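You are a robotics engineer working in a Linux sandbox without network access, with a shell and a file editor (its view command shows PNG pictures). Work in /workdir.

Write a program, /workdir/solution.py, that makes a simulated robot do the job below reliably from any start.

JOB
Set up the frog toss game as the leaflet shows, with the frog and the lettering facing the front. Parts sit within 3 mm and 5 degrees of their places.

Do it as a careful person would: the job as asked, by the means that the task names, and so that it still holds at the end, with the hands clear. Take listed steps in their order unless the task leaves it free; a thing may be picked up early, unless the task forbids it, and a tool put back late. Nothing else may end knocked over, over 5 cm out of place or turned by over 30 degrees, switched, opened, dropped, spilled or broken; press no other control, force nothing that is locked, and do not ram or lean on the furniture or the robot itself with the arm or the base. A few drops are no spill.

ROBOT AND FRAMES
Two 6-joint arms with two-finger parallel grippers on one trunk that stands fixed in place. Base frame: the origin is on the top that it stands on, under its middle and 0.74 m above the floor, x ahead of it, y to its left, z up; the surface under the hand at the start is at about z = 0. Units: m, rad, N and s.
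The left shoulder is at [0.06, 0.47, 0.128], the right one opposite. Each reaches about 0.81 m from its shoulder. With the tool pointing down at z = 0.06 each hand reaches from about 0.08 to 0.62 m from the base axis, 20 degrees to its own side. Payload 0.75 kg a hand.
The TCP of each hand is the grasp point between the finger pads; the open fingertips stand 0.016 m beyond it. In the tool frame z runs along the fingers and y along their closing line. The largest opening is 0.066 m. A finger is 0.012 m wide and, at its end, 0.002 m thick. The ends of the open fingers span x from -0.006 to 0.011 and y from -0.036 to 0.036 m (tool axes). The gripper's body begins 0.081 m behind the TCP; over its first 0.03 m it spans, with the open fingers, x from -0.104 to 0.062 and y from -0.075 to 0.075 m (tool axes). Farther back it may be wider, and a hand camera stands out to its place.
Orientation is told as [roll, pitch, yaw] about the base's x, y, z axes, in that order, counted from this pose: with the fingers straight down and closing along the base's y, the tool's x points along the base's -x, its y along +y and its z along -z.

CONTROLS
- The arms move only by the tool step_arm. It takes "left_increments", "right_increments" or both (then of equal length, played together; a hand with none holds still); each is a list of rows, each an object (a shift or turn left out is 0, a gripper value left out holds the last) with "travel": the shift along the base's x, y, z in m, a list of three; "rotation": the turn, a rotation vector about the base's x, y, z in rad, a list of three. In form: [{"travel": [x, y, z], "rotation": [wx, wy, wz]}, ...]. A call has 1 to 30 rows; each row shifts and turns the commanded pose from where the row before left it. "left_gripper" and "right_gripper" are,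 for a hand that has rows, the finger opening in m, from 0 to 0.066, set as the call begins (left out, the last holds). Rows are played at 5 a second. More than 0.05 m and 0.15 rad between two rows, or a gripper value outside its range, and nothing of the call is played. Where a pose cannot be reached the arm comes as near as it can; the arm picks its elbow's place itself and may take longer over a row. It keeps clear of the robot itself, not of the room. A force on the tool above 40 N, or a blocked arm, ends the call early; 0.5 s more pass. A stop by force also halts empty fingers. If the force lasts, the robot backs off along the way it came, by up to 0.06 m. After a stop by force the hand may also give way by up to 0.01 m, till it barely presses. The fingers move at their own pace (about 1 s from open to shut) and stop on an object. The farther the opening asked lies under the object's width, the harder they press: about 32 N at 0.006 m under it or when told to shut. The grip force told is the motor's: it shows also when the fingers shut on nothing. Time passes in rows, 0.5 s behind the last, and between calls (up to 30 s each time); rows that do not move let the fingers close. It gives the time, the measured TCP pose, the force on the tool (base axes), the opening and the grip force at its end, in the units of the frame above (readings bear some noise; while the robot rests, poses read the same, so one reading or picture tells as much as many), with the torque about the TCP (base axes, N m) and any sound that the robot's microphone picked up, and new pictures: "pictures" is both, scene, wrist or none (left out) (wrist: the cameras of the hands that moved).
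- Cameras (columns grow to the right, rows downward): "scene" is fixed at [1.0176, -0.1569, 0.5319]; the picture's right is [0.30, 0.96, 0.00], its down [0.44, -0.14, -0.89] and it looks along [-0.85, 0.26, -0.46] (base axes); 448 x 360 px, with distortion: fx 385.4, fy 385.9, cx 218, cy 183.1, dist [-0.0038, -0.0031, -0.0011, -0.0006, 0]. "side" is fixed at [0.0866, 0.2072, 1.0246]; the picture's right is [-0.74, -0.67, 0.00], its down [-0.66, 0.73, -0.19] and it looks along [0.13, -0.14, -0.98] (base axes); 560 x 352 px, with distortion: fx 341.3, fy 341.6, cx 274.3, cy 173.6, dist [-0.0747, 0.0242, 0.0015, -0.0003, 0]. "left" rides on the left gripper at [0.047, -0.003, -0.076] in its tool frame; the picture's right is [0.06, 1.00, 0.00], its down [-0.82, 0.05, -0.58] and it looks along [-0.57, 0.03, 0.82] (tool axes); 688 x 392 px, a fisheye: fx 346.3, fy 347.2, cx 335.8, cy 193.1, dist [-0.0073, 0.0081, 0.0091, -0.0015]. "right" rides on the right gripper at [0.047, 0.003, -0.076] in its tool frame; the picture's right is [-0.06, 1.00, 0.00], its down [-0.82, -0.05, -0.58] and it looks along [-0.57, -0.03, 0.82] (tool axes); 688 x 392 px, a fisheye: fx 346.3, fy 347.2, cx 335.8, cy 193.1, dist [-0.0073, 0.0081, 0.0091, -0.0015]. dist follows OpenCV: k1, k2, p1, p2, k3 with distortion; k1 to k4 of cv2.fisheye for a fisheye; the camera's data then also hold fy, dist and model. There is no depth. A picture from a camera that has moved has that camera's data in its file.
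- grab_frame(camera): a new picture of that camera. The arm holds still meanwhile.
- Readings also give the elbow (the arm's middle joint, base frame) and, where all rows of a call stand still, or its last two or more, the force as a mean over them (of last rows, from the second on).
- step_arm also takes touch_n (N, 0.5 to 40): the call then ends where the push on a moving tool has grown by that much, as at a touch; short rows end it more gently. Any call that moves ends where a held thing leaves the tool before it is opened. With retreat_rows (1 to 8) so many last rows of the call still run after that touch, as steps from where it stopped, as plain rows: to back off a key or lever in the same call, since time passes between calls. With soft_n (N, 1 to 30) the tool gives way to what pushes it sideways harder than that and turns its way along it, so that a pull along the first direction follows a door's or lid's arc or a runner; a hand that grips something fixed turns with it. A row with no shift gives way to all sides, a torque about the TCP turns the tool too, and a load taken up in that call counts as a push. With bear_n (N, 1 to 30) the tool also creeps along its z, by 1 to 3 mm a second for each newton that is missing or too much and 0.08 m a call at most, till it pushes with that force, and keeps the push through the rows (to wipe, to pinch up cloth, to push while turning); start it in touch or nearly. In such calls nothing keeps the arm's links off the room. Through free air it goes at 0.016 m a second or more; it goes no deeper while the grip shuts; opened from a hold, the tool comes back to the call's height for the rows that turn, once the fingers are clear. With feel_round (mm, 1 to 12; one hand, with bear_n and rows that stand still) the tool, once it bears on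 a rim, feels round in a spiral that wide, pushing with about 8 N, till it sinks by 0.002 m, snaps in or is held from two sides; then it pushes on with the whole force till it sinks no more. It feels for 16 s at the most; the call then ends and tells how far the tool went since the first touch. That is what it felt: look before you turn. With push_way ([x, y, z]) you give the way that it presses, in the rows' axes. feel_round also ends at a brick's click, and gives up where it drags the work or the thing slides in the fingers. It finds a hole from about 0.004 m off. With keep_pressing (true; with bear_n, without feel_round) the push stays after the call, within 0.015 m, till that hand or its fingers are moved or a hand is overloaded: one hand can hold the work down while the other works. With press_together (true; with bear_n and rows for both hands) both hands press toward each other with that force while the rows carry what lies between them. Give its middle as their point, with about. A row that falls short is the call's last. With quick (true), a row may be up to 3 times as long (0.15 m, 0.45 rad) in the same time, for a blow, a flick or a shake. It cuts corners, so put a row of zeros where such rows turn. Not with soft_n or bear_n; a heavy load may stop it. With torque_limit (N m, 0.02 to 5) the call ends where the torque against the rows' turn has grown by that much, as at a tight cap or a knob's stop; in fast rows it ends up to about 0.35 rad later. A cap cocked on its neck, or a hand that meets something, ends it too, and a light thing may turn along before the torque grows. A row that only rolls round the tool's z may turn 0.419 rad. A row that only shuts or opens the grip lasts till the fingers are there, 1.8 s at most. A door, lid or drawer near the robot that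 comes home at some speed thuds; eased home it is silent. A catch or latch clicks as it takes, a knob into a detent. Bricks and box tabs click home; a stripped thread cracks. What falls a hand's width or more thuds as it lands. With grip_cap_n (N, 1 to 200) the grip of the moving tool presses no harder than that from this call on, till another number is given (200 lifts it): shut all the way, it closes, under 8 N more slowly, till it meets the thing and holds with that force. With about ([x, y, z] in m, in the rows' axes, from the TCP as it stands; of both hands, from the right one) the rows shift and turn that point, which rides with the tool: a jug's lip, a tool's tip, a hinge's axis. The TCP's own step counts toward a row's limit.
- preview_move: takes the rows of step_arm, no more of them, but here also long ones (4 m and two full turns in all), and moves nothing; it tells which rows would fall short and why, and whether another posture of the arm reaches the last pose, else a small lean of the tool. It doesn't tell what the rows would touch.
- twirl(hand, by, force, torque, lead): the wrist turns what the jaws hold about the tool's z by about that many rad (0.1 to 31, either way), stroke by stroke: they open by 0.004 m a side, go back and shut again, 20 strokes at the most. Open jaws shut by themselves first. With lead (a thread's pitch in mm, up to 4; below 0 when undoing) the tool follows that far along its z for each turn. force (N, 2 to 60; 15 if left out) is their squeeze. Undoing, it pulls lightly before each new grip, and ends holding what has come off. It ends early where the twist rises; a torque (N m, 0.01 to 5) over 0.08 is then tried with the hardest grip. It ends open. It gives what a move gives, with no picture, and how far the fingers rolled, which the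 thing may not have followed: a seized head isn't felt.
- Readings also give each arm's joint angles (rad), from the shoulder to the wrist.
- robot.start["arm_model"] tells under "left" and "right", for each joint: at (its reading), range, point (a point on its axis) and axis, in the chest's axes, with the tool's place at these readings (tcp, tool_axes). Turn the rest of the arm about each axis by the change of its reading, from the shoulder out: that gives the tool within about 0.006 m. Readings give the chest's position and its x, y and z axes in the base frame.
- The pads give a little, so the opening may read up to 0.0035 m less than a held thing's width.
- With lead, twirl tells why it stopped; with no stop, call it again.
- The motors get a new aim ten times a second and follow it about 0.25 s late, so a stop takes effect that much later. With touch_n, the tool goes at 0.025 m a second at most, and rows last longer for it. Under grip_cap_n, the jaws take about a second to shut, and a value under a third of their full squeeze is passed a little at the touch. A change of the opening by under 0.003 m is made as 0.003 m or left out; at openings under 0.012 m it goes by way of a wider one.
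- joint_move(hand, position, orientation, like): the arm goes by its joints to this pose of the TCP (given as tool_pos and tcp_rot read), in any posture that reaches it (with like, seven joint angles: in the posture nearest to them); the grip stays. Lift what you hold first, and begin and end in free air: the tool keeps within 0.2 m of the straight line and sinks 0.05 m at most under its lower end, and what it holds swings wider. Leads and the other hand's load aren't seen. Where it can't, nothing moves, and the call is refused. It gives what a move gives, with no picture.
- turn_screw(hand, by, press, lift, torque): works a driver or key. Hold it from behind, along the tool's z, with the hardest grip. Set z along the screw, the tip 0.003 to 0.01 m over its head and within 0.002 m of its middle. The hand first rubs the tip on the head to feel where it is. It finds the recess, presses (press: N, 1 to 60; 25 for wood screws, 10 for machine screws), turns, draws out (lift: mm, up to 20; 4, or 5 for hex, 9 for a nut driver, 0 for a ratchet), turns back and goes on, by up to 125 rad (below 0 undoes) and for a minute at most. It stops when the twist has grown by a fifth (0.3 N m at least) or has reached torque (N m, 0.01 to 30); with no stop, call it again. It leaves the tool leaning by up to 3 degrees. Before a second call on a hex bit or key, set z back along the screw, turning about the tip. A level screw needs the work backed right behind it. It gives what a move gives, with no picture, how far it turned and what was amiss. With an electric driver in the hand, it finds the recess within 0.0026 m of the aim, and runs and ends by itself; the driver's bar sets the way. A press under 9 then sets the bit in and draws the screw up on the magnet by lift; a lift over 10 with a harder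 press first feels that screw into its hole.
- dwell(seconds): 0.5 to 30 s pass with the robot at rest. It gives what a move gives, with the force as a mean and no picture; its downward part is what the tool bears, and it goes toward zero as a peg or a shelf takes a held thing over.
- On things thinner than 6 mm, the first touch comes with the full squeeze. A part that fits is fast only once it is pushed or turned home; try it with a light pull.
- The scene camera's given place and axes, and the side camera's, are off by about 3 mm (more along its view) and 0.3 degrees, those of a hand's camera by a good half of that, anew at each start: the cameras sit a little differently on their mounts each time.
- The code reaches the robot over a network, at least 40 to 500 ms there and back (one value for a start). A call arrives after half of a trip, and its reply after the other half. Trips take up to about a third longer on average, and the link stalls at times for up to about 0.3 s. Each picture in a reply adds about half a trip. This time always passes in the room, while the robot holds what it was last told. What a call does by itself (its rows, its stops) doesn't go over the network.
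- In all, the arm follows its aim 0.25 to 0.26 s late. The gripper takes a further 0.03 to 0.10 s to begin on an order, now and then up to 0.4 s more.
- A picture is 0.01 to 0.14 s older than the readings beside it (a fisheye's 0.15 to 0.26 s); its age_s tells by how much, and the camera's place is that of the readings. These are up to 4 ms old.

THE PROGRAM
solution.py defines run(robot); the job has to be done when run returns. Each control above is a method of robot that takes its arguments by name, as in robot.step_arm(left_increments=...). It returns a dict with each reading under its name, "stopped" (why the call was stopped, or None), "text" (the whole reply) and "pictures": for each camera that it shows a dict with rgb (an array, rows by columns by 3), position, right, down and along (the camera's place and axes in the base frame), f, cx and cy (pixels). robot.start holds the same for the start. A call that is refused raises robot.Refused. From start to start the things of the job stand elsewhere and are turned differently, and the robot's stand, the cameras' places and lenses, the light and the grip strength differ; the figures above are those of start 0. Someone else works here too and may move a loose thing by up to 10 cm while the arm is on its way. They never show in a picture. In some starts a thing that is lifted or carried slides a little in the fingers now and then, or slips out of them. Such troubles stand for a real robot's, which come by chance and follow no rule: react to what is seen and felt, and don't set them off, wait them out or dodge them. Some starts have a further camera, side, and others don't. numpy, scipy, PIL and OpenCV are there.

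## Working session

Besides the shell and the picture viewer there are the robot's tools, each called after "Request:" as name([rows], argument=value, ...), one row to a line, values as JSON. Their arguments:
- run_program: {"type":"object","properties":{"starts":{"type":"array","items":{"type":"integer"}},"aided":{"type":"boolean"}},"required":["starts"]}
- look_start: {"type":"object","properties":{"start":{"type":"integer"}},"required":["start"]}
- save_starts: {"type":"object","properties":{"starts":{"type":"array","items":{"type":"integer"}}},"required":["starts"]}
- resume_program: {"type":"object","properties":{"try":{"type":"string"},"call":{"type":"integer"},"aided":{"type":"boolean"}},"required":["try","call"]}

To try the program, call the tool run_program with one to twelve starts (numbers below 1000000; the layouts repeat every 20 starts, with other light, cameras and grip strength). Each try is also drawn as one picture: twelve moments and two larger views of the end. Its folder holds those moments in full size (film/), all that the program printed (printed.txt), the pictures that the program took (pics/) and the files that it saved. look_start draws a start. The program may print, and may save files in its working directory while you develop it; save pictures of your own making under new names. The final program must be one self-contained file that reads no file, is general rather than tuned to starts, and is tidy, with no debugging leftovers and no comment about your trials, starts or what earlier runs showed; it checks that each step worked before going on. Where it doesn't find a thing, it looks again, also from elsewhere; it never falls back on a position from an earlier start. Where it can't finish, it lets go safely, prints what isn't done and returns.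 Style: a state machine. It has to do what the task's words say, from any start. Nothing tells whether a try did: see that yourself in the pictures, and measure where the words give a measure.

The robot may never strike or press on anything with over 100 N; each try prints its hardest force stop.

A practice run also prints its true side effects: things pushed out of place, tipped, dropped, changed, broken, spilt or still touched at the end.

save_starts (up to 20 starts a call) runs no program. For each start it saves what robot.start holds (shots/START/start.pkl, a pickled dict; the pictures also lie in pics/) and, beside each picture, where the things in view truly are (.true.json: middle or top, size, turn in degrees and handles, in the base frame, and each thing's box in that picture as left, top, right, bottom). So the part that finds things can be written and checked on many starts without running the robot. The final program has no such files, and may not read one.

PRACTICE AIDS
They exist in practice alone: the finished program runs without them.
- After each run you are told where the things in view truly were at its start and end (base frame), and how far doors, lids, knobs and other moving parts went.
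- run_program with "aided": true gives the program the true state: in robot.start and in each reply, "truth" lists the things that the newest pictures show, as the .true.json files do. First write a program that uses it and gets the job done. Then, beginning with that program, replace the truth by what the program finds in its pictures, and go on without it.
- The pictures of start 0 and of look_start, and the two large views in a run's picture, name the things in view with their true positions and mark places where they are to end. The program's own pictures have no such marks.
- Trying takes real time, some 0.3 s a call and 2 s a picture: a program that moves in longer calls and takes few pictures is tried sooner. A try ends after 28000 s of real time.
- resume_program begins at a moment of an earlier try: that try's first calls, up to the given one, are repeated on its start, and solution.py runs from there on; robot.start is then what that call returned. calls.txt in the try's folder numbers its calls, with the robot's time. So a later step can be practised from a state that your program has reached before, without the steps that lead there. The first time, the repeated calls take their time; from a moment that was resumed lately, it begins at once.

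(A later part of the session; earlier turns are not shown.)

```bash
cd /workdir && cat src/fit.py src/body.py
```

```text
# ---------------------------------------------------------------- fitting shapes to pictures

def greenness(colour):
    return np.log(colour + 6.0) @ np.float32([-0.5, 1, -0.5])


def likeness(colour, paint):
    """How much colours (..., 3) look like a paint, from 0 to 1."""
    r, g, b = (colour[..., k] + 6.0 for k in range(3))
    if paint == GREEN:
        v = (np.log(g / r) - 0.15) / 0.3 * (g > b)
    elif paint == RED:
        v = (np.log(r / np.maximum(g, b)) - 0.3) / 0.5
    elif paint == BLUE:
        v = (np.minimum(np.log(b / r) / 2, np.log(b / g)) - 0.12) / 0.2
    elif paint == YELLOW:
        v = (np.log(np.minimum(r, g) / b) - 0.2) / 0.35
    else:
        v = np.log(170 / np.maximum(np.maximum(r, g), b)) / 0.8
    return np.clip(v, 0, 1)


def likeness_map(image, paint, pixel):
    """The same for a picture with pixels of a size in m; white and steel are told by their surroundings."""
    def shape(picture, how, size):
        return cv2.morphologyEx(picture, how, np.ones((int(size / pixel) | 1,) * 2))

    light = np.log(image.min(-1) + 10)
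    if paint == STEEL:
        return np.clip(shape(light, cv2.MORPH_BLACKHAT, 0.014) / 0.45, 0, 1)
    if paint == WHITE:
        pale = [shape(shape(picture, cv2.MORPH_CLOSE, 0.012), cv2.MORPH_TOPHAT, 0.055) for picture in (light, -greenness(image))]
        return np.clip(pale[0] / 0.4 + pale[1] / 0.1, 0, 1)
    return likeness(image, paint)


def contrast(inside, outside, paint):
    """How much a change of colour looks like leaving a paint, from 0 to 1."""
    if paint == GREEN:
        strength = [np.maximum(c @ np.float32([-0.75, 1, -0.25]), 8) for c in (inside, outside)]
        return np.clip(np.log(strength[0] / strength[1]) / 0.6, 0, 1)
    if paint in (WHITE, STEEL, MINT):
        lighter = np.log((inside.min(-1) + 10) / (outside.min(-1) + 10)) / 0.2
        greener = (greenness(inside) - greenness(outside)) / 0.05
        return np.clip(np.maximum(-lighter if paint == STEEL else lighter, greener if paint == MINT else -greener), 0, 1)
    if paint == PLAIN:
        return np.clip(norm(inside - outside) / 30, 0, 1)
    change = 1.5 * (likeness(inside, paint) - likeness(outside, paint))
    if paint == YELLOW:
        # Brass turns white where it mirrors a lamp, and olive where it mirrors the green top.
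        glare = np.clip((inside.min(-1) - 170) / 50, 0, 1) * np.clip((inside[..., 0] - outside[..., 0] - 20) / 50, 0, 1)
        change = np.max([change, 0.7 * glare, 0.7 * (likeness(outside, GREEN) - likeness(inside, GREEN))], axis=0)
    return np.clip(change, 0, 1)


class View:
    """A picture with its camera's pose, that pose's covariance, and the solids that may hide things in it."""

    def __init__(self, rgb, lens, camera, blind):
        self.rgb = None if rgb is None else cv2.GaussianBlur(rgb.astype(np.float32), (0, 0), 0.7)
        self.lens, self.camera, self.blind = lens, camera, blind
        self.doubt = spread(0.001, 0.004)
        self.room = {}

    def pixels(self, P):
        return self.lens.pixels((P - self.camera[:3, 3]) @ self.camera[:3, :3])

    def shows(self, uv):
        """Which pixels lie in the picture and off the camera's own fingers."""
        x, y = np.round(uv[..., 0]).astype(int), np.round(uv[..., 1]).astype(int)
        return ~self.blind[y.clip(0, self.lens.height - 1), x.clip(0, self.lens.width - 1)]

    def first_hit(self, P, things):
        """Along the sight lines through points: how far the first of the things is, and its paint."""
        eye = self.camera[:3, 3]
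        rays = unit(P - eye)
        far, paint = np.full(len(P), np.inf), np.full(len(P), -1)
        for body, T in things:
            d, p = body.first_hit(apply(inv(T), eye), rays @ T[:3, :3])
            paint = np.where(d < far, p, paint)
            far = np.minimum(far, d)
        return far, paint

    def others(self, skip):
        return [thing for name, thing in self.room.items() if name not in skip]

    def sees(self, P, skip=(), slack=0.002):
        """Which points have a free line of sight."""
        seen = self.shows(self.pixels(P))
        Q = P[seen]
        seen[seen] = self.first_hit(Q, self.others(skip))[0] > norm(Q - self.camera[:3, 3]) - slack
        return seen


def spread(shift, turn):
    """Covariance of a pose from its standard deviations (one number each, or three)."""
    return np.diag(np.r_[np.ones(3) * shift, np.ones(3) * turn] ** 2)


def expected_edges(view, body, T, name, creases):
    """The edges of a body that a view should show: points (body axes), image normals and paints."""
    eye = apply(inv(T), view.camera[:3, 3])
    P, out, paint, crease = body.outline(eye)
    marked = np.zeros(len(P), bool)
    if body.marks is not None and eye[2] > body.marks[0][0, 2]:
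        Q, normal = body.marks
        side = unit(np.cross(np.cross(normal, UP), Q - eye))
        side *= np.sign(np.sum(side * normal, 1))[:, None]
        P, out = np.vstack([P, Q]), np.vstack([out, side])
        paint, crease = np.r_[paint, np.full(len(Q), body.paints[0])], np.r_[crease, np.zeros(len(Q), bool)]
        marked = np.r_[marked, np.ones(len(Q), bool)]
    W, out = apply(T, P), out @ T[:3, :3].T
    keep = view.shows(view.pixels(W)) & (W[:, 2] > -0.002) & (creases | ~crease)
    P, W, out, paint, crease, marked = (a[keep] for a in (P, W, out, paint, crease, marked))
    far = norm(W - view.camera[:3, 3])
    pixel = (far / view.lens.f[0])[:, None] * out
    own, behind = view.first_hit(W + 0.5 * pixel, [(body, T)])
    keep = marked | np.where(crease, own > far - 0.0015, own > far + 0.001)
    if creases:
        inner = view.first_hit(W - 0.5 * pixel, [(body, T)])[0]
        keep &= ~crease | (np.minimum(own, inner) > far - 0.0015) & (body.distance(P) > -1e-5)
    others = view.others([name])
    if others:
        beside, beyond = view.first_hit(W + 3 * pixel, others)
        keep &= (beside > far - 0.004) & (view.first_hit(W - 2 * pixel, others)[0] > far - 0.001)
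        behind = np.where(np.isfinite(own), behind, beyond)
    paint = np.where(~marked & (crease | (behind == paint)), PLAIN, paint)
    keep &= creases | (paint != PLAIN)
    return P[keep], unit(view.pixels(W + pixel) - view.pixels(W))[keep], paint[keep]


def find_edges(view, uv, normal, paint, reach):
    """Along each normal: the offset of the likeliest edge, in pixels, and its weight (0 if there is none)."""
    s = np.arange(-reach - 2, reach + 2.1, 0.5)
    line = uv[:, None] + s[None, :, None] * normal[:, None]
    colour = sample(view.rgb, line)
    clear = view.shows(line)
    slope = norm(colour[:, 4:-2] - colour[:, 2:-4])
    before, here, after = slope[:, :-2], slope[:, 1:-1], slope[:, 2:]
    weight = np.zeros(here.shape, np.float32)
    for p in np.unique(paint):
        weight[paint == p] = contrast(colour[paint == p, :-8], colour[paint == p, 8:], p)
    weight *= (here >= before) & (here > after) & (here > 3) & clear[:, :-8] & clear[:, 8:]
    weight *= np.sqrt(np.minimum(here / 15, 1))
    s = s[4:-4]
    weight[paint == PLAIN] *= np.abs(s) <= 2.5
    best = np.argmax(weight * np.exp(-0.5 * (s / (0.8 * reach)) ** 2), axis=1)
    k = np.arange(len(uv))
    a, b, c = before[k, best], here[k, best], after[k, best]
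    offset = s[best] + 0.25 * np.clip((a - c) / np.minimum(a - 2 * b + c, -1e-6), -1, 1)
    return offset, np.where(weight[k, best] > 0.2, weight[k, best], 0)


class Fit:
    """The result of fitting a body: its pose, the cameras' poses, covariances and how well edges matched."""

    def __init__(self, T, cameras, covariance, matched, expected):
        self.T, self.cameras, self.covariance = T, cameras, covariance
        self.matched, self.expected = np.array(matched), np.array(expected)
        self.share = self.matched.sum() / max(self.expected.sum(), 1)
        self.merit = 2 * self.matched.sum() - self.expected.sum()

    def good(self, share=0.55, count=25):
        return self.share >= share and self.matched.sum() >= count


def fit(body, T, doubt, views, name=None, reaches=(12, 8, 5, 3, 3)):
    """Move a body (prior T, covariance doubt) and the cameras until the outlines lie on the pictures' edges."""
    priors = [T] + [v.camera for v in views]
    poses = list(priors)
    n = 6 * len(priors)
    firm = np.zeros((n, n))
    for k, C in enumerate([doubt] + [v.doubt for v in views]):
        firm[6 * k:6 * k + 6, 6 * k:6 * k + 6] = np.linalg.inv(C)
    for reach in reaches:
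        seen = []
        for view, camera in zip(views, poses[1:]):
            view.camera = camera
            P, normal, paint = expected_edges(view, body, poses[0], name, reach <= 3)
            uv = view.pixels(apply(poses[0], P))
            offset, weight = find_edges(view, uv, normal, paint, reach)
            weight = weight * np.where(paint == PLAIN, 0.4, 1) * min(1, 150 / max(1, np.count_nonzero(weight)))
            seen.append((P, normal, uv + normal * offset[:, None], weight, paint != PLAIN))
        for _ in range(3):
            H, b = firm.copy(), -firm @ np.concatenate([twist(A, B) for A, B in zip(poses, priors)])
            matched, expected = [], []
            for k, (view, (P, normal, target, weight, painted)) in enumerate(zip(views, seen), 1):
                view.camera = poses[k]
                W = apply(poses[0], P)
                uv = view.pixels(W)
                miss = np.sum((target - uv) * normal, 1)
                G = np.stack([np.sum((view.pixels(W + 1e-5 * e) - uv) * normal, 1) / 1e-5 for e in np.eye(3)], 1)
                J = np.hstack([G, np.cross(W - poses[0][:3, 3], G), -G, -np.cross(W - poses[k][:3, 3], G)])
                w = weight / (1 + (miss / (reach / 4)) ** 2) / (0.3 * reach) ** 2
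                at = np.r_[0:6, 6 * k:6 * k + 6]
                H[np.ix_(at, at)] += J.T @ (J * w[:, None])
                b[at] += J.T @ (w * miss)
                matched.append(np.count_nonzero(painted & (weight > 0) & (np.abs(miss) < 1.5)))
                expected.append(np.count_nonzero(painted))
            step = np.linalg.solve(H, b).reshape(-1, 6)
            poses = [moved(A, d[:3], d[3:]) for A, d in zip(poses, step)]
    for view, camera in zip(views, priors[1:]):
        view.camera = camera
    return Fit(poses[0], poses[1:], np.linalg.inv(H), matched, expected)


# ---------------------------------------------------------------- rigid shapes

PLAIN, GREEN, RED, BLUE, YELLOW, WHITE, STEEL, MINT, DARK, PRINT = range(10)


class Body:
    """A rigid shape: convex hulls (paint, corners) and ellipsoids (paint, centre, 3 x 3 half axes).

    marks are outlines drawn on a face that looks along +z: points, and normals that leave the paint.
    """

    def __init__(self, hulls, blobs=(), marks=None, step=0.002):
        self.hulls = [(paint, np.array(corners, float)) for paint, corners in hulls]
        self.blobs = [(paint, np.array(c, float), np.array(A, float)) for paint, c, A in blobs]
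        self.marks, self.step = marks, step
        self.paints = np.array([s[0] for s in self.hulls + self.blobs])
        self.faces = [self._faces(corners) for _, corners in self.hulls]
        most = max(len(f) for f in self.faces)
        self.planes = np.array([np.resize(f, (most, 4)) for f in self.faces], np.float32)
        self.corners = np.vstack([c for _, c in self.hulls] + [c + ball(60) @ A.T for _, c, A in self.blobs])
        self.low, self.high = self.corners.min(0), self.corners.max(0)
        self.middle = (self.low + self.high) / 2
        self.radius = norm(self.corners - self.middle).max()
        self._edges, self._skins = None, {}

    @staticmethod
    def _faces(corners):
        faces = []
        for plane in ConvexHull(corners).equations:
            if all(np.abs(plane - other).max() > 1e-6 for other in faces):
                faces.append(plane)
        return np.array(faces)

    def edges(self):
        """Points along the hulls' edges: place, tangent, the two face normals and the paint."""
        if self._edges is None:
            rows = []
            for (paint, corners), faces in zip(self.hulls, self.faces):
                on = np.abs(corners @ faces[:, :3].T + faces[:, 3]) < 1e-6
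                for i, j in combinations(range(len(faces)), 2):
                    ends = corners[on[:, i] & on[:, j]]
                    if len(ends) < 2:
                        continue
                    tangent = unit(np.cross(faces[i, :3], faces[j, :3]))
                    a, b = ends[np.argmin(ends @ tangent)], ends[np.argmax(ends @ tangent)]
                    n = max(1, int(norm(b - a) / self.step))
                    rows += [np.r_[a + (b - a) * (k + 0.5) / n, tangent, faces[i, :3], faces[j, :3], paint]
                             for k in range(n)]
            e = np.array(rows)
            free = [self.distance(e[:, :3] + 3e-4 * unit(a - b * np.sum(a * b, 1)[:, None]) - 1e-4 * b) > 0
                    for a, b in ((e[:, 6:9], e[:, 9:12]), (e[:, 9:12], e[:, 6:9]))]
            self._edges = e[free[0] & free[1]]
        return self._edges

    def outline(self, eye):
        """What would show as an edge from eye: points, outward normals, paints, and which are creases."""
        e = self.edges()
        sight = e[:, :3] - eye
        one, two = np.sum(e[:, 6:9] * sight, 1) < 0, np.sum(e[:, 9:12] * sight, 1) < 0
        keep = (one != two) | (one & (np.sum(e[:, 6:9] * e[:, 9:12], 1) < 0.6))
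        e, sight = e[keep], sight[keep]
        out = unit(np.cross(e[:, 3:6], sight))
        out *= np.where(np.sum(out * (e[:, 6:9] + e[:, 9:12]), 1) < 0, -1, 1)[:, None]
        # Red lacquer that faces up turns white at a glancing angle, so the outline there has no sure colour.
        face = np.where(one[keep, None], e[:, 6:9], e[:, 9:12])
        glancing = (e[:, 12] == RED) & (face[:, 2] > 0.5) & (np.abs(np.sum(face * unit(sight), 1) + 0.33) < 0.28)
        found = [(e[:, :3], out, np.where(glancing, PLAIN, e[:, 12]), (one & two)[keep])]
        for paint, centre, A in self.blobs:
            back = np.linalg.inv(A)
            v = back @ (eye - centre)
            n = int(2 * np.pi * np.linalg.norm(A) / np.sqrt(3) / self.step)
            a = np.arange(n)[:, None] * 2 * np.pi / n
            u, w = across(v)
            s = v / (v @ v) + np.sqrt(max(0, 1 - 1 / (v @ v))) * (np.cos(a) * u + np.sin(a) * w)
            found.append((centre + s @ A.T, unit(s @ back), np.full(n, paint), np.zeros(n, bool)))
        P, out, paint, crease = (np.concatenate(x) for x in zip(*found))
        return P, out, paint.astype(int), crease

    def first_hit(self, eye, rays):
        """How far each unit ray goes before it meets the body, and the paint there."""
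        far, paint = np.full(len(rays), np.inf), np.full(len(rays), -1)
        to = self.middle - eye
        near = np.flatnonzero(rays @ to > np.sqrt(to @ to - self.radius ** 2)) \
            if to @ to > self.radius ** 2 else np.arange(len(rays))
        if len(near) == 0:
            return far, paint
        r = rays[near]
        normals = self.planes[..., :3].transpose(1, 0, 2)
        slope = normals @ r.T.astype(np.float32)
        slope[slope == 0] = 1e-12
        t = -(normals @ eye + self.planes[..., 3].T).astype(np.float32)[..., None] / slope
        enter, leave = np.where(slope < 0, t, -np.inf).max(0), np.where(slope > 0, t, np.inf).min(0)
        hits = [np.where((enter < leave) & (enter > 0), enter, np.inf)]
        for _, centre, A in self.blobs:
            back = np.linalg.inv(A)
            o, d = back @ (eye - centre), r @ back.T
            a, b = np.sum(d * d, 1), d @ o
            root = b * b - a * (o @ o - 1)
            hits.append(np.where((root > 0) & (b < 0), (-b - np.sqrt(np.abs(root))) / a, np.inf)[None])
        hits = np.vstack(hits)
        far[near] = hits.min(0)
        paint[near] = np.where(np.isfinite(far[near]), self.paints[hits.argmin(0)], -1)
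        return far, paint

    def distance(self, P):
        """Signed distance of points from the body; never more than the true one."""
        normals = self.planes[..., :3].transpose(1, 0, 2)
        d = (normals @ P.T.astype(np.float32) + self.planes[..., 3].T[..., None]).max(0).min(0)
        for _, centre, A in self.blobs:
            back = np.linalg.inv(A)
            s = (P - centre) @ back.T
            k = norm(s)
            d = np.minimum(d, k * (k - 1) / (norm(s @ back) + 1e-9))
        return d

    def skin(self, step, paint=None):
        """Points about a step apart that cover the surface."""
        if (step, paint) not in self._skins:
            points = [c + ball(int(5 * np.sum(A * A) / step ** 2) + 6) @ A.T
                      for p, c, A in self.blobs if paint in (None, p)]
            for (p, corners), faces in zip(self.hulls, self.faces):
                if paint not in (None, p):
                    continue
                points.insert(0, corners)
                for face in faces:
                    rim = corners[np.abs(corners @ face[:3] + face[3]) < 1e-6]
                    u, w = across(face[:3])
                    rim = rim[np.argsort(np.arctan2((rim - rim.mean(0)) @ w, (rim - rim.mean(0)) @ u))]
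                    points += [np.linspace(a, b, int(norm(b - a) / step) + 2)
                               for a, b in zip(rim, np.roll(rim, 1, 0))]
                    grid = np.array([rim.mean(0)]) + np.reshape([
                        a * u + b * w for a in np.arange(*np.sort((rim - rim.mean(0)) @ u)[[0, -1]], step)
                        for b in np.arange(*np.sort((rim - rim.mean(0)) @ w)[[0, -1]], step)], (-1, 3))
                    points.append(grid[(grid @ faces[:, :3].T + faces[:, 3]).max(1) < 1e-6])
            P = np.vstack(points)
            P = P[self.distance(P) > -0.001]
            self._skins[step, paint] = P[np.unique(np.round(P / (0.6 * step)), axis=0, return_index=True)[1]]
        return self._skins[step, paint]


def ball(n):
    """n directions spread evenly."""
    z = 1 - (2 * np.arange(n) + 1) / n
    a = np.arange(n) * np.pi * (3 - np.sqrt(5))
    return np.stack([np.sqrt(1 - z * z) * np.cos(a), np.sqrt(1 - z * z) * np.sin(a), z], 1)


def across(v):
    """Two unit vectors square to v and to each other."""
    u = unit(np.cross(v, np.eye(3)[np.argmin(np.abs(v))]))
    return u, np.cross(unit(v), u)


# Shapes are written in millimetres.

def box(x, y, z):
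    return np.array([(a, b, c) for a in x for b in y for c in z]) / 1000


def plate(outline, y):
    """An outline in x and z, drawn out along y."""
    return np.array([(a, b, c) for a, c in outline for b in y]) / 1000


def peg(x, y, length, width, depth, taper, lead):
    """A peg that hangs from z = 0 and narrows by taper a side over its last lead."""
    a, b = np.array([-length, length]) / 2, np.array([-width, width]) / 2
    return np.vstack([box(x + a, y + b, (0, lead - depth)),
                      box(x + a - np.sign(a) * taper, y + b - np.sign(b) * taper, (-depth,))])


def rod(a, b, radius, sides=8):
    u, w = across(np.subtract(b, a))
    ring = [radius * (np.cos(t) * u + np.sin(t) * w) for t in np.arange(sides) * 2 * np.pi / sides]
    return np.vstack([np.add(a, ring), np.add(b, ring)]) / 1000


def egg(paint, centre, radii, lean=0.0):
    return paint, np.array(centre) / 1000, Rx(lean) @ np.diag(radii) / 1000
```

```bash
cd /workdir && cat src/scout.py src/hands.py
```

```text
# ---------------------------------------------------------------- finding things

def best_views(views, P, count, skip=()):
    rated = [view.sees(P, skip).mean() / (0.15 + norm(view.camera[:3, 3] - P.mean(0))) for view in views]
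    return [views[k] for k in np.argsort(rated)[::-1][:count] if rated[k] > 0.3]


def looseness(arm):
    """Covariance of a held part's pose: it shifts along the fingers' faces and turns round the line between them."""
    R, lever = arm.tool[:3, :3], arm.load.T[:3, 3] - apply(arm.tool, BITE)
    J = np.block([[R, np.cross(R.T, lever).T], [np.zeros((3, 3)), R]])
    return J @ spread([0.002, 0.001, 0.002], [0.03, 0.07, 0.03]) @ J.T


class Holder(Thing):
    """A board, and the parts that come standing on it with their poses there."""

    def __init__(self, name, body, slots, height, pixel):
        super().__init__(name, body)
        self.slots, self.height, self.pixel = slots, height, pixel
        self.paint = slots[0][0].paint

    @property
    def members(self):
        return [(part, T) for part, T in self.slots if part.untouched]

    def loaded(self):
        pieces = [(self.body, np.eye(4))] + [(part.body, T) for part, T in self.members]
        return Body([(paint, apply(T, corners)) for piece, T in pieces for paint, corners in piece.hulls], step=0.004)


def holders_of(parts):
    hoops = [part for part in parts if part.body is HOOP]
    walls = [part for part in parts if part.paint == RED]
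    return [Holder("wall board", RACK, [(wall, flat(x, 0, np.pi / 2, 0.0268)) for wall, x in zip(walls, (-0.05, 0, 0.05))], 0.06, 0.008),
            Holder("target board", BOARD, [(hoop, flat(0.0425, y, 0, 0.023)) for hoop, y in zip(hoops, (0.005, 0.09))], 0.05, 0.004)]


class Scout:
    """Finds the things on the desk with the hand cameras."""

    # Stretches of the desk to look over: middle and half size.
    FIRST_LOOK = [((0.27, -0.24, 0.02), (0.14, 0.1)), ((0.46, -0.22, 0.02), (0.1, 0.12)), ((0.58, -0.01, 0.13), (0.05, 0.15)),
                  ((0.58, 0.18, 0.13), (0.05, 0.15)), ((0.32, 0.31, 0.06), (0.13, 0.07))]
    EVERYWHERE = [((x, y, 0.03), (0.1, 0.1)) for y in (-0.36, -0.12, 0.12, 0.36) for x in (0.18, 0.42)]
    TURNS = Rotation.random(1500, random_state=0).as_matrix()

    def __init__(self, rig, parts, holders):
        self.rig, self.room, self.parts, self.holders = rig, rig.room, parts, holders
        self.table, self.leaflet = self.room.things["game table"], self.room.things["leaflet"]

    # Taking pictures

    def free_arms(self, point):
        return sorted((arm for arm in self.rig.arms if not arm.load), key=lambda arm: norm(arm.shoulder - point))

    def sweep(self, stretches):
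        views, lean = [], 0.3 * self.room.random.normal(size=3) * (stretches is not self.FIRST_LOOK)
        for (x, y, z), (a, b) in stretches:
            points = np.stack(grid(np.linspace(x - a, x + a, 4), np.linspace(y - b, y + b, 4), [z]), 1)
            wanted = 1.5 * unit([-1, 0, 0.7]) if z > 0.1 else UP + lean
            for arm in self.free_arms(points.mean(0)):
                view = self.rig.observe(arm, points, (0.3, 0.36), lambda toward, Q: toward @ wanted)
                if view:
                    views.append(view)
                    break
        return views

    def look_round(self, points, reach, count, liking, skip=()):
        """Pictures of some points from different sides, the newest first; liking rates the directions."""
        views, used = [], []

        def with_novelty(toward, Q):
            return liking(toward) + (1.2 * np.minimum(norm(toward[:, None] - used).min(1), 1) if used else 0)

        for arm in self.free_arms(points.mean(0)):
            while len(views) < count:
                view = self.rig.observe(arm, points, (reach, reach + 0.04), with_novelty, skip)
                if view is None:
                    break
                views.insert(0, view)
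                used.append(unit(view.camera[:3, 3] - points.mean(0)))
        return views

    def look_down_on(self, spot, size):
        points = np.stack(grid(*(np.linspace(c - size, c + size, 5) for c in spot[:2]), [0]), 1)
        points[:, 2] = np.minimum(self.room.heights(points), 0.15) + 0.015
        lean = 0.3 * self.room.random.normal(size=3)
        return self.look_round(points, 0.2 + size, 3, lambda toward: 4 * np.minimum(toward[:, 2], 0.85) + toward @ lean)

    def close_views(self, part, whim=0.0):
        """Pictures of a part from near by, of a wall from before its faces; whim varies the choice."""
        lean = whim * self.room.random.normal(size=3)

        def liking(toward):
            facing = np.minimum(np.abs(toward @ part.T[:3, 1]), 0.6) if part.paint == RED else 0
            return np.minimum(toward[:, 2], 0.7) + 2.5 * facing + toward @ lean

        return self.look_round(apply(part.T, part.points), 0.115 + part.body.radius, 2 if part.paint == RED else 3, liking, [part])

    # The table, the leaflet and the boards

    def survey(self, views):
        """Find the leaflet and the boards, and roughly where the parts are."""
        for stretches in (self.FIRST_LOOK, self.EVERYWHERE):
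            views = views + self.sweep(stretches)
            for thing in [self.leaflet] + self.holders:
                if thing.T is None:
                    (self.find_leaflet if thing is self.leaflet else self.find_holder)(thing, self.rig.furnish(views))
            if all(thing.T is not None for thing in [self.leaflet] + self.holders):
                break
        else:
            raise Trouble("the leaflet or a board was not found")
        del self.room.fixed["unseen"]
        for part in self.parts:
            if part.T is None:
                part.last_seen = self.holders[1].centre
                self.search(part, views, part.last_seen)

    def find_leaflet(self, leaflet, views):
        views = best_views(views, np.stack(grid([0.55, 0.62], np.linspace(-0.15, 0.3, 6), [0.06, 0.16]), 1), 6)
        seeds = planar(np.arange(0.48, 0.8, 0.03), np.arange(-0.25, 0.4, 0.03), np.radians(np.arange(-130, -49, 10)))
        poses, scores = search(leaflet_pictures(), seeds, np.array([0.015, 0.015, 0, 0, 0, 0.08]), views, 0.008, count=3)
        if scores[0] > 5e-4:
            leaflet.T = poses[0]

    def find_holder(self, holder, views):
        """Search pictures for a board with the parts that still stand on it."""
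        points = np.vstack([apply(T, part.body.skin(holder.pixel, holder.paint)) for part, T in holder.members])
        middle, near, loaded = points.mean(0) * [1, 1, 0], np.arange(-0.06, 0.061, 0.02), holder.loaded()
        for view in views:
            for thing in [holder] + [part for part, _ in holder.members]:
                view.room.pop(thing.name, None)
        for spot in spots(views, holder.paint, [holder.height])[:8]:
            some = best_views(views, spot + ball(20) * [0.07, 0.07, 0.02], 4)
            if not some:
                continue
            seeds = planar(spot[0] + near, spot[1] + near, np.arange(24) * np.pi / 12) @ pose(-middle)
            poses = search([(holder.paint, points)], seeds, np.array([0.012, 0.012, 0, 0, 0, 0.13]), some, holder.pixel, count=4)[0]
            poses = [*poses, *(poses @ pose(middle, Rz(np.pi)) @ pose(-middle))]
            best = max((fit(loaded, T, spread([0.01, 0.01, 0.001], [0.005, 0.005, 0.1]), some) for T in poses), key=lambda f: f.share)
            self.rig.note("holder", holder.name, best.share)
            if best.good(0.62):
                holder.T = best.T
                for part, T in holder.members:
                    part.T = holder.T @ T
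                return True
        return False

    def put_table(self, T):
        for part in self.parts:
            if part.seated:
                part.T = T @ inv(self.table.T) @ part.T
        self.table.T = T

    def find_table(self):
        """Find the game table anew after it has been moved."""
        views = self.look_down_on(self.table.centre, 0.12)
        for view in views:
            view.room = view.robot
        for view in views:
            T = search_table(view, self.table.centre, 0.6)
            if T is not None:
                self.put_table(fit(TABLE, flat(*T[:2, 3], yaw_of(T), TOP), spread([0.01, 0.01, 1e-4], [1e-4, 1e-4, 0.05]), views).T)
                return
        raise TableMoved("the game table was not found")

    def anchor(self, views):
        """Correct the cameras' poses, and the table's, by what pictures show of the table."""
        doubt = spread([0.001, 0.001, 1e-4], [1e-4, 1e-4, 0.003])
        found = fit(TABLE, self.table.T, doubt, self.rig.furnish(views), self.table.name, (8, 5, 3, 3))
        self.rig.note("table", found.share, found.matched, 1000 * twist(found.T, self.table.T))
        if found.expected.sum() < 40:
            return views
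        if not found.good():
            raise TableMoved("the game table is no longer where it was")
        self.put_table(found.T)
        firmness = np.linalg.inv(found.covariance)
        for k, view in enumerate(views, 1):
            view.camera = found.cameras[k - 1]
            view.doubt = np.linalg.inv(firmness[6 * k:6 * k + 6, 6 * k:6 * k + 6])
        return views

    # The parts

    def guesses(self, part, views, near):
        """Likely poses of a part, in batches, each with the views that show it best."""
        skip, arm = [part.name], self.rig.holder(part)
        pixel = 0.003 if part.body.radius < 0.08 else 0.008
        layers = [(paint, part.body.skin(pixel, paint)) for paint in ((WHITE, STEEL) if part.body is WHEEL else [part.paint])]
        if arm:
            x, z, turn = grid(*[np.array([-4, 0, 4]) * pixel] * 2, np.arange(-12, 12) * np.pi / 12)
            seeds = arm.tool @ pose(BITE + np.stack([x, 0 * x, z], 1), Ry(turn)) @ pose(-BITE) @ inv(arm.grasp)
            yield [part.T, *search(layers, seeds, np.repeat([1.5 * pixel, 0.15], 3), views, pixel, skip, part.twins)[0]], views
        elif part.body is WHEEL:
            round_it = np.arange(-0.126, 0.127, 0.014)
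            for middle in [near] + sorted((np.array(m) for m, _ in self.EVERYWHERE), key=lambda m: norm(m - near)):
                seeds = planar(middle[0] + round_it, middle[1] + round_it, np.arange(12) * np.pi / 12)
                seeds[:, 2, 3] = self.room.heights(seeds[:, :3, 3], [part]) + WHEEL.high[2]
                seeds = seeds[seeds[:, 2, 3] < 0.13]
                some = best_views(views, seeds[::37, :3, 3] + 0.01 * UP, 3, skip) if len(seeds) else []
                if some:
                    yield search(layers, seeds, np.array([0.007, 0.007, 0.002, 0.1, 0.1, 0.15]), some, pixel, skip, part.twins, 10)[0], some
        else:
            places = spots(views, part.paint, (0.012, 0.03, 0.05, 0.072, 0.1), skip)
            for spot in places[:2] + sorted(places[2:10], key=lambda spot: norm((spot - near)[:2]))[:4]:
                some = best_views(views, spot + ball(20) * 0.4 * part.body.radius * [1, 1, 0.3], 3, skip)
                if some:
                    seeds = pose(spot, self.TURNS) @ pose(-layers[0][1].mean(0))
                    yield search(layers, seeds, np.repeat([2.7 * pixel, 0.35], 3), some, pixel, skip, part.twins)[0], some

    def search(self, part, views, near=None):
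        """Look for a part in any pose; it takes the best one found, which a closer look has to confirm."""
        found, arm = [], self.rig.holder(part)
        for poses, some in self.guesses(part, self.rig.furnish(views), near):
            for T in poses:
                result = fit(part.body, T, spread(0.005, 0.2), some, part.name)
                if part.body.distance(apply(inv(result.T) @ arm.tool, BITE[None])) < 0.008 if arm else self.room.could_lie(part, result.T):
                    found.append(result)
            if any(result.good(0.7, 50) for result in found):
                break
        best = max((result for result in found if result.good(0.55 if arm else 0.42, 20)), key=lambda result: result.merit, default=None)
        self.rig.note("search", part.name, best and [best.share, best.matched, 1000 * apply(best.T, part.body.middle), 10 * best.T[2, :3]])
        if best:
            self.rig.put(part, best.T)
        return best is not None

    def refit(self, part, views, doubt=None, share=0.62):
        """Fit a part where it should be; the first view is the newest, and has to agree as well."""
        arm = self.rig.holder(part)
        doubt = doubt if doubt is not None else looseness(arm) if arm else spread(0.004, 0.1)
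        result = fit(part.body, part.T, doubt, self.rig.furnish(views), part.name)
        if result.share < 0.78:
            wider = fit(part.body, part.T, 9 * doubt, views, part.name, (24, 16, 12, 8, 5, 3, 3))
            result = wider if wider.share > result.share + 0.05 and wider.merit > result.merit else result
        self.rig.note("refit", part.name, result.share, result.matched, result.expected, 1000 * twist(result.T, part.T))
        if not result.good(share) or result.matched[0] < (share - 0.12) * result.expected[0] - 5:
            return False
        self.rig.put(part, result.T)
        if part.body is BACK and self.front_showing(part, views) < -20:
            self.rig.put(part, part.T @ pose(R=Rz(np.pi)))
        return True

    def front_showing(self, part, views):
        """Above 0 if the pictures show the back wall's lettering on its front or none on its back, else below."""
        vote = 0
        for view in views:
            side = unit(apply(inv(part.T), view.camera[:3, 3]) - LETTERING.mean(0))[1]
            if abs(side) > 0.3:
                P = apply(part.T, LETTERING + 0.0046 * np.sign(side) * Y)
                colours = sample(view.rgb, view.pixels(P[view.sees(P, [part.name])]))
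                yellow, red = (np.count_nonzero(likeness(colours, paint) > 0.5) for paint in (YELLOW, RED))
                self.rig.note("lettering", side, yellow, red, len(colours))
                vote -= np.sign(side) * (yellow - 0.1 * red) * (yellow + red > 0.5 * len(LETTERING))
        return vote

    def look_for(self, part, attempt):
        """Look for a part that isn't where it was: round that place and all over the desk by turns."""
        views = self.sweep(self.EVERYWHERE) if attempt % 3 == 2 else self.look_down_on(part.last_seen, 0.06 + part.body.radius)
        boards = [holder for holder in self.holders if part in dict(holder.members)]
        return bool(views) and (any(self.find_holder(board, views) for board in boards) or self.search(part, views, part.last_seen))

    def find(self, part):
        """Learn a part's pose from close views, which are returned; look further afield if it isn't where it was."""
        for attempt in range(6):
            if part.T is None and not self.look_for(part, attempt):
                continue
            views, seen = self.close_views(part, 0.4 * (attempt > 0)), part.centre
            if views and not self.rig.holder(part) and self.table.body.distance(apply(inv(self.table.T), [seen * [1, 1, 0]])) < 0.01:
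                self.anchor(views)
            share = 0.62 - 0.02 * attempt
            if views and self.refit(part, views, share=share):
                return views
            boarded = any(part in dict(holder.members) for holder in self.holders) and attempt == 0
            if views and not boarded and self.search(part, views, seen):
                if norm(part.centre - seen) < 0.02 and self.refit(part, views, share=share):
                    return views
            elif not self.rig.holder(part):
                part.lose()
        raise Trouble(f"the {part.name} was not found")


# ---------------------------------------------------------------- taking parts and putting them in

class Hands:
    """The moves that touch a part."""

    def __init__(self, rig, scout):
        self.rig, self.room, self.scout, self.table = rig, rig.room, scout, scout.table

    def reach_for(self, part, choice):
        """Bring the open fingers before a part, and return the hand's view from there."""
        rig, arm = self.rig, choice.arm
        rig.grip(arm, min(choice.opening, arm.opening))
        view = rig.go(arm, arm.solve(part.T @ choice.grasp @ pose(-BACK_OFF * UP)), choice.opening, look=True)
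        view.doubt = spread(0.0003, 0.0015)
        return view

    def close_on(self, part, choice):
        """Move the fingers round a part and shut them; returns the grasp that they then have."""
        rig, arm = self.rig, choice.arm
        G = part.T @ choice.grasp
        for back, tolerance in ((0.016, 0.0015), (0, 0.001)):
            rig.line(arm, G @ pose(-back * UP))
            miss = rig.settle(arm, G @ pose(-back * UP), tolerance, BITE, 4)
        rig.grip(arm, 0)
        rig.note("closed", part.name, miss, choice.width, arm.opening, 1000 * twist(arm.tool, G))
        if not choice.width - 0.0045 < arm.opening < choice.width + 0.003:
            rig.grip(arm, choice.opening)
            self.back_off(arm)
            raise Trouble(f"the fingers did not close on the {part.name} as they should")
        # The fingers centre the part and square it up; along their faces it stays where it was.
        off = twist(inv(G) @ arm.tool, np.eye(4)) * [1, 0, 1, 0, 1, 0]
        return choice.grasp @ pose(off[:3], rot(off[3:]))

    def take(self, part, choice):
        """Take a part from where it lies, or from the other hand."""
        arm, giver = choice.arm, self.room.other(choice.arm)
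        arm.grasp, arm.width = self.close_on(part, choice), choice.width
        arm.load, part.untouched = part, False
        if giver.load:
            self.release(giver, min(giver.width + 0.012, WIDE))
        else:
            self.rig.line(arm, moved(arm.at(arm.goal), LIFT * UP), 0.005)

    def release(self, arm, opening):
        arm.load = None
        self.rig.grip(arm, opening)
        self.back_off(arm)

    def back_off(self, arm):
        self.rig.line(arm, arm.at(arm.goal) @ pose(-BACK_OFF * UP))

    def clear(self, arm, distance=0.04):
        """Draw a hand out into free air: up with a part, else backward, or any way that brings it no nearer to anything."""
        start = arm.at(arm.goal)
        first = UP if arm.load else -start[:3, 2]
        least = min(self.room.gap(arm, arm.goal)[0], 0.02) - 0.001
        for way in [first, *sorted(ball(30), key=lambda way: -way @ (first + UP))[:15]]:
            Q = arm.solve(moved(np.array([start] * 5), np.outer(np.linspace(0.2, 1, 5) * distance, way)))
            if self.room.gap(arm, Q).min() >= least:
                try:
                    return self.rig.line(arm, moved(start, distance * way), 0.005)
                except NoWay:
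                    continue

    def set_down(self, arm, tool):
        self.rig.go(arm, arm.solve(moved(tool, LIFT * UP)))
        self.rig.line(arm, tool, 0.004)
        self.release(arm, min(arm.width + 0.012, WIDE))

    def both_views(self, arm):
        return self.scout.anchor([self.rig.look(hand) for hand in (self.room.other(arm), arm)])

    def measure(self, arm):
        """Find the table and a held part in new pictures of both hands."""
        part, views = arm.load, self.both_views(arm)
        if not (self.scout.refit(part, views) or self.scout.search(part, views) and self.scout.refit(part, views, share=0.56)):
            raise Trouble(f"the {part.name} is not seen in the hand")

    def watch(self, arm, T, whim):
        """Bring the other hand's camera where it sees the table and the foot of a held part on its way to pose T."""
        part = arm.load
        points = apply(moved(T, (part.depth + 0.003) * UP), part.body.skin(0.007))
        points = points[points[:, 2] < TOP + 0.06]
        points = points[::1 + len(points) // 400]
        cloth = apply(self.table.T, TABLE.cloth[::7] + 0.003 * UP)
        cloth = cloth[np.argsort(norm(cloth - T[:3, 3]))[:250]][::250 // min(250, len(points) // 2)]
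        own = unit((arm.tool @ arm.mount)[:3, 3] - T[:3, 3])
        reach, lean = 0.115 + 0.6 * part.body.radius, whim * self.room.random.normal(size=3)

        def liking(toward, Q):
            return norm(np.cross(toward, own)) - 1.5 * np.abs(toward[:, 2] - 0.6) - np.abs(np.abs(toward @ T[:3, 1]) - 0.65) + toward @ lean

        self.rig.observe(self.room.other(arm), np.vstack([points, cloth]), reach + np.array([0, 0.04, 0.09]), liking, [part], 0.5)

    def insert(self, arm, twin):
        """Lower a part until it is in. The same stroke is repeated, each time aimed off by what it last missed."""
        rig, part = self.rig, arm.load
        aim_off, stray = np.zeros(6), np.zeros(3)
        feet = pose(part.feet.mean(0))

        def place():
            return moved(self.table.T @ part.place @ twin, stray)

        def tool(height):
            return moved(place() @ feet, aim_off[:3] + height * UP, aim_off[3:]) @ inv(feet) @ arm.grasp

        def heights():
            return (apply(part.T, part.feet) - apply(place(), part.feet))[:, 2]

        def show(tag):
            miss = (apply(part.T, part.feet) - apply(place(), part.feet)) @ self.table.T[:3, :3]
            rig.note(tag, 1000 * miss.ravel(), 1000 * twist(part.T, place())[3:], "F", arm.force)

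        self.measure(arm)
        show("above")
        # Every joint comes in from the same side each time, so that its friction holds it back alike.
        run_up = arm.solve(moved(tool(part.depth + 0.01), self.table.T[:3, :3] @ part.lead_in / 3)) - arm.solve(tool(part.depth + 0.004))
        run_up = np.copysign(np.maximum(np.abs(run_up), 0.005), run_up)
        for attempt in range(10):
            low = 0.005 if attempt == 0 else -0.006
            if attempt:
                rig.line(arm, moved(arm.at(arm.goal), (part.depth + 0.003 - height) * UP), 0.004)
            start = arm.solve(tool(part.depth + 0.004 + max(low, 0)))
            rig.drive({arm: [*np.linspace(arm.goal, start + run_up, 4)[1:], start + run_up, start + run_up / 2, start]})
            height = part.depth + low
            rig.line(arm, tool(height), 0.002)
            self.measure(arm)
            show("probe")
            if heights().max() < part.depth - 0.003:
                break
            miss = twist(part.T @ feet, moved(place() @ feet, height * UP))
            touching = heights().min() < part.depth + 0.0007
            aim_off -= miss * ([0.7, 0.7, 0, 0, 0, 0.7] if touching else [0.8, 0.8, 1, 0.8, 0.8, 0.8])
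            if norm(aim_off[:3]) > 0.02 or norm(aim_off[3:]) > 0.15:
                raise Trouble(f"the {part.name} does not follow the hand")
            if attempt > 1 and touching and norm(miss[:2]) < 0.0008:
                # It stands where the pictures say it should go in, so feel round that place.
                stray = 0.0012 * Rz(2.4 * attempt)[0]
        else:
            raise Trouble(f"the {part.name} did not go in")
        rig.line(arm, tool(-0.002), 0.002)
        self.measure(arm)
        show("down")
        if heights().max() > part.depth - 0.006:
            raise Trouble(f"the {part.name} did not go down")
```

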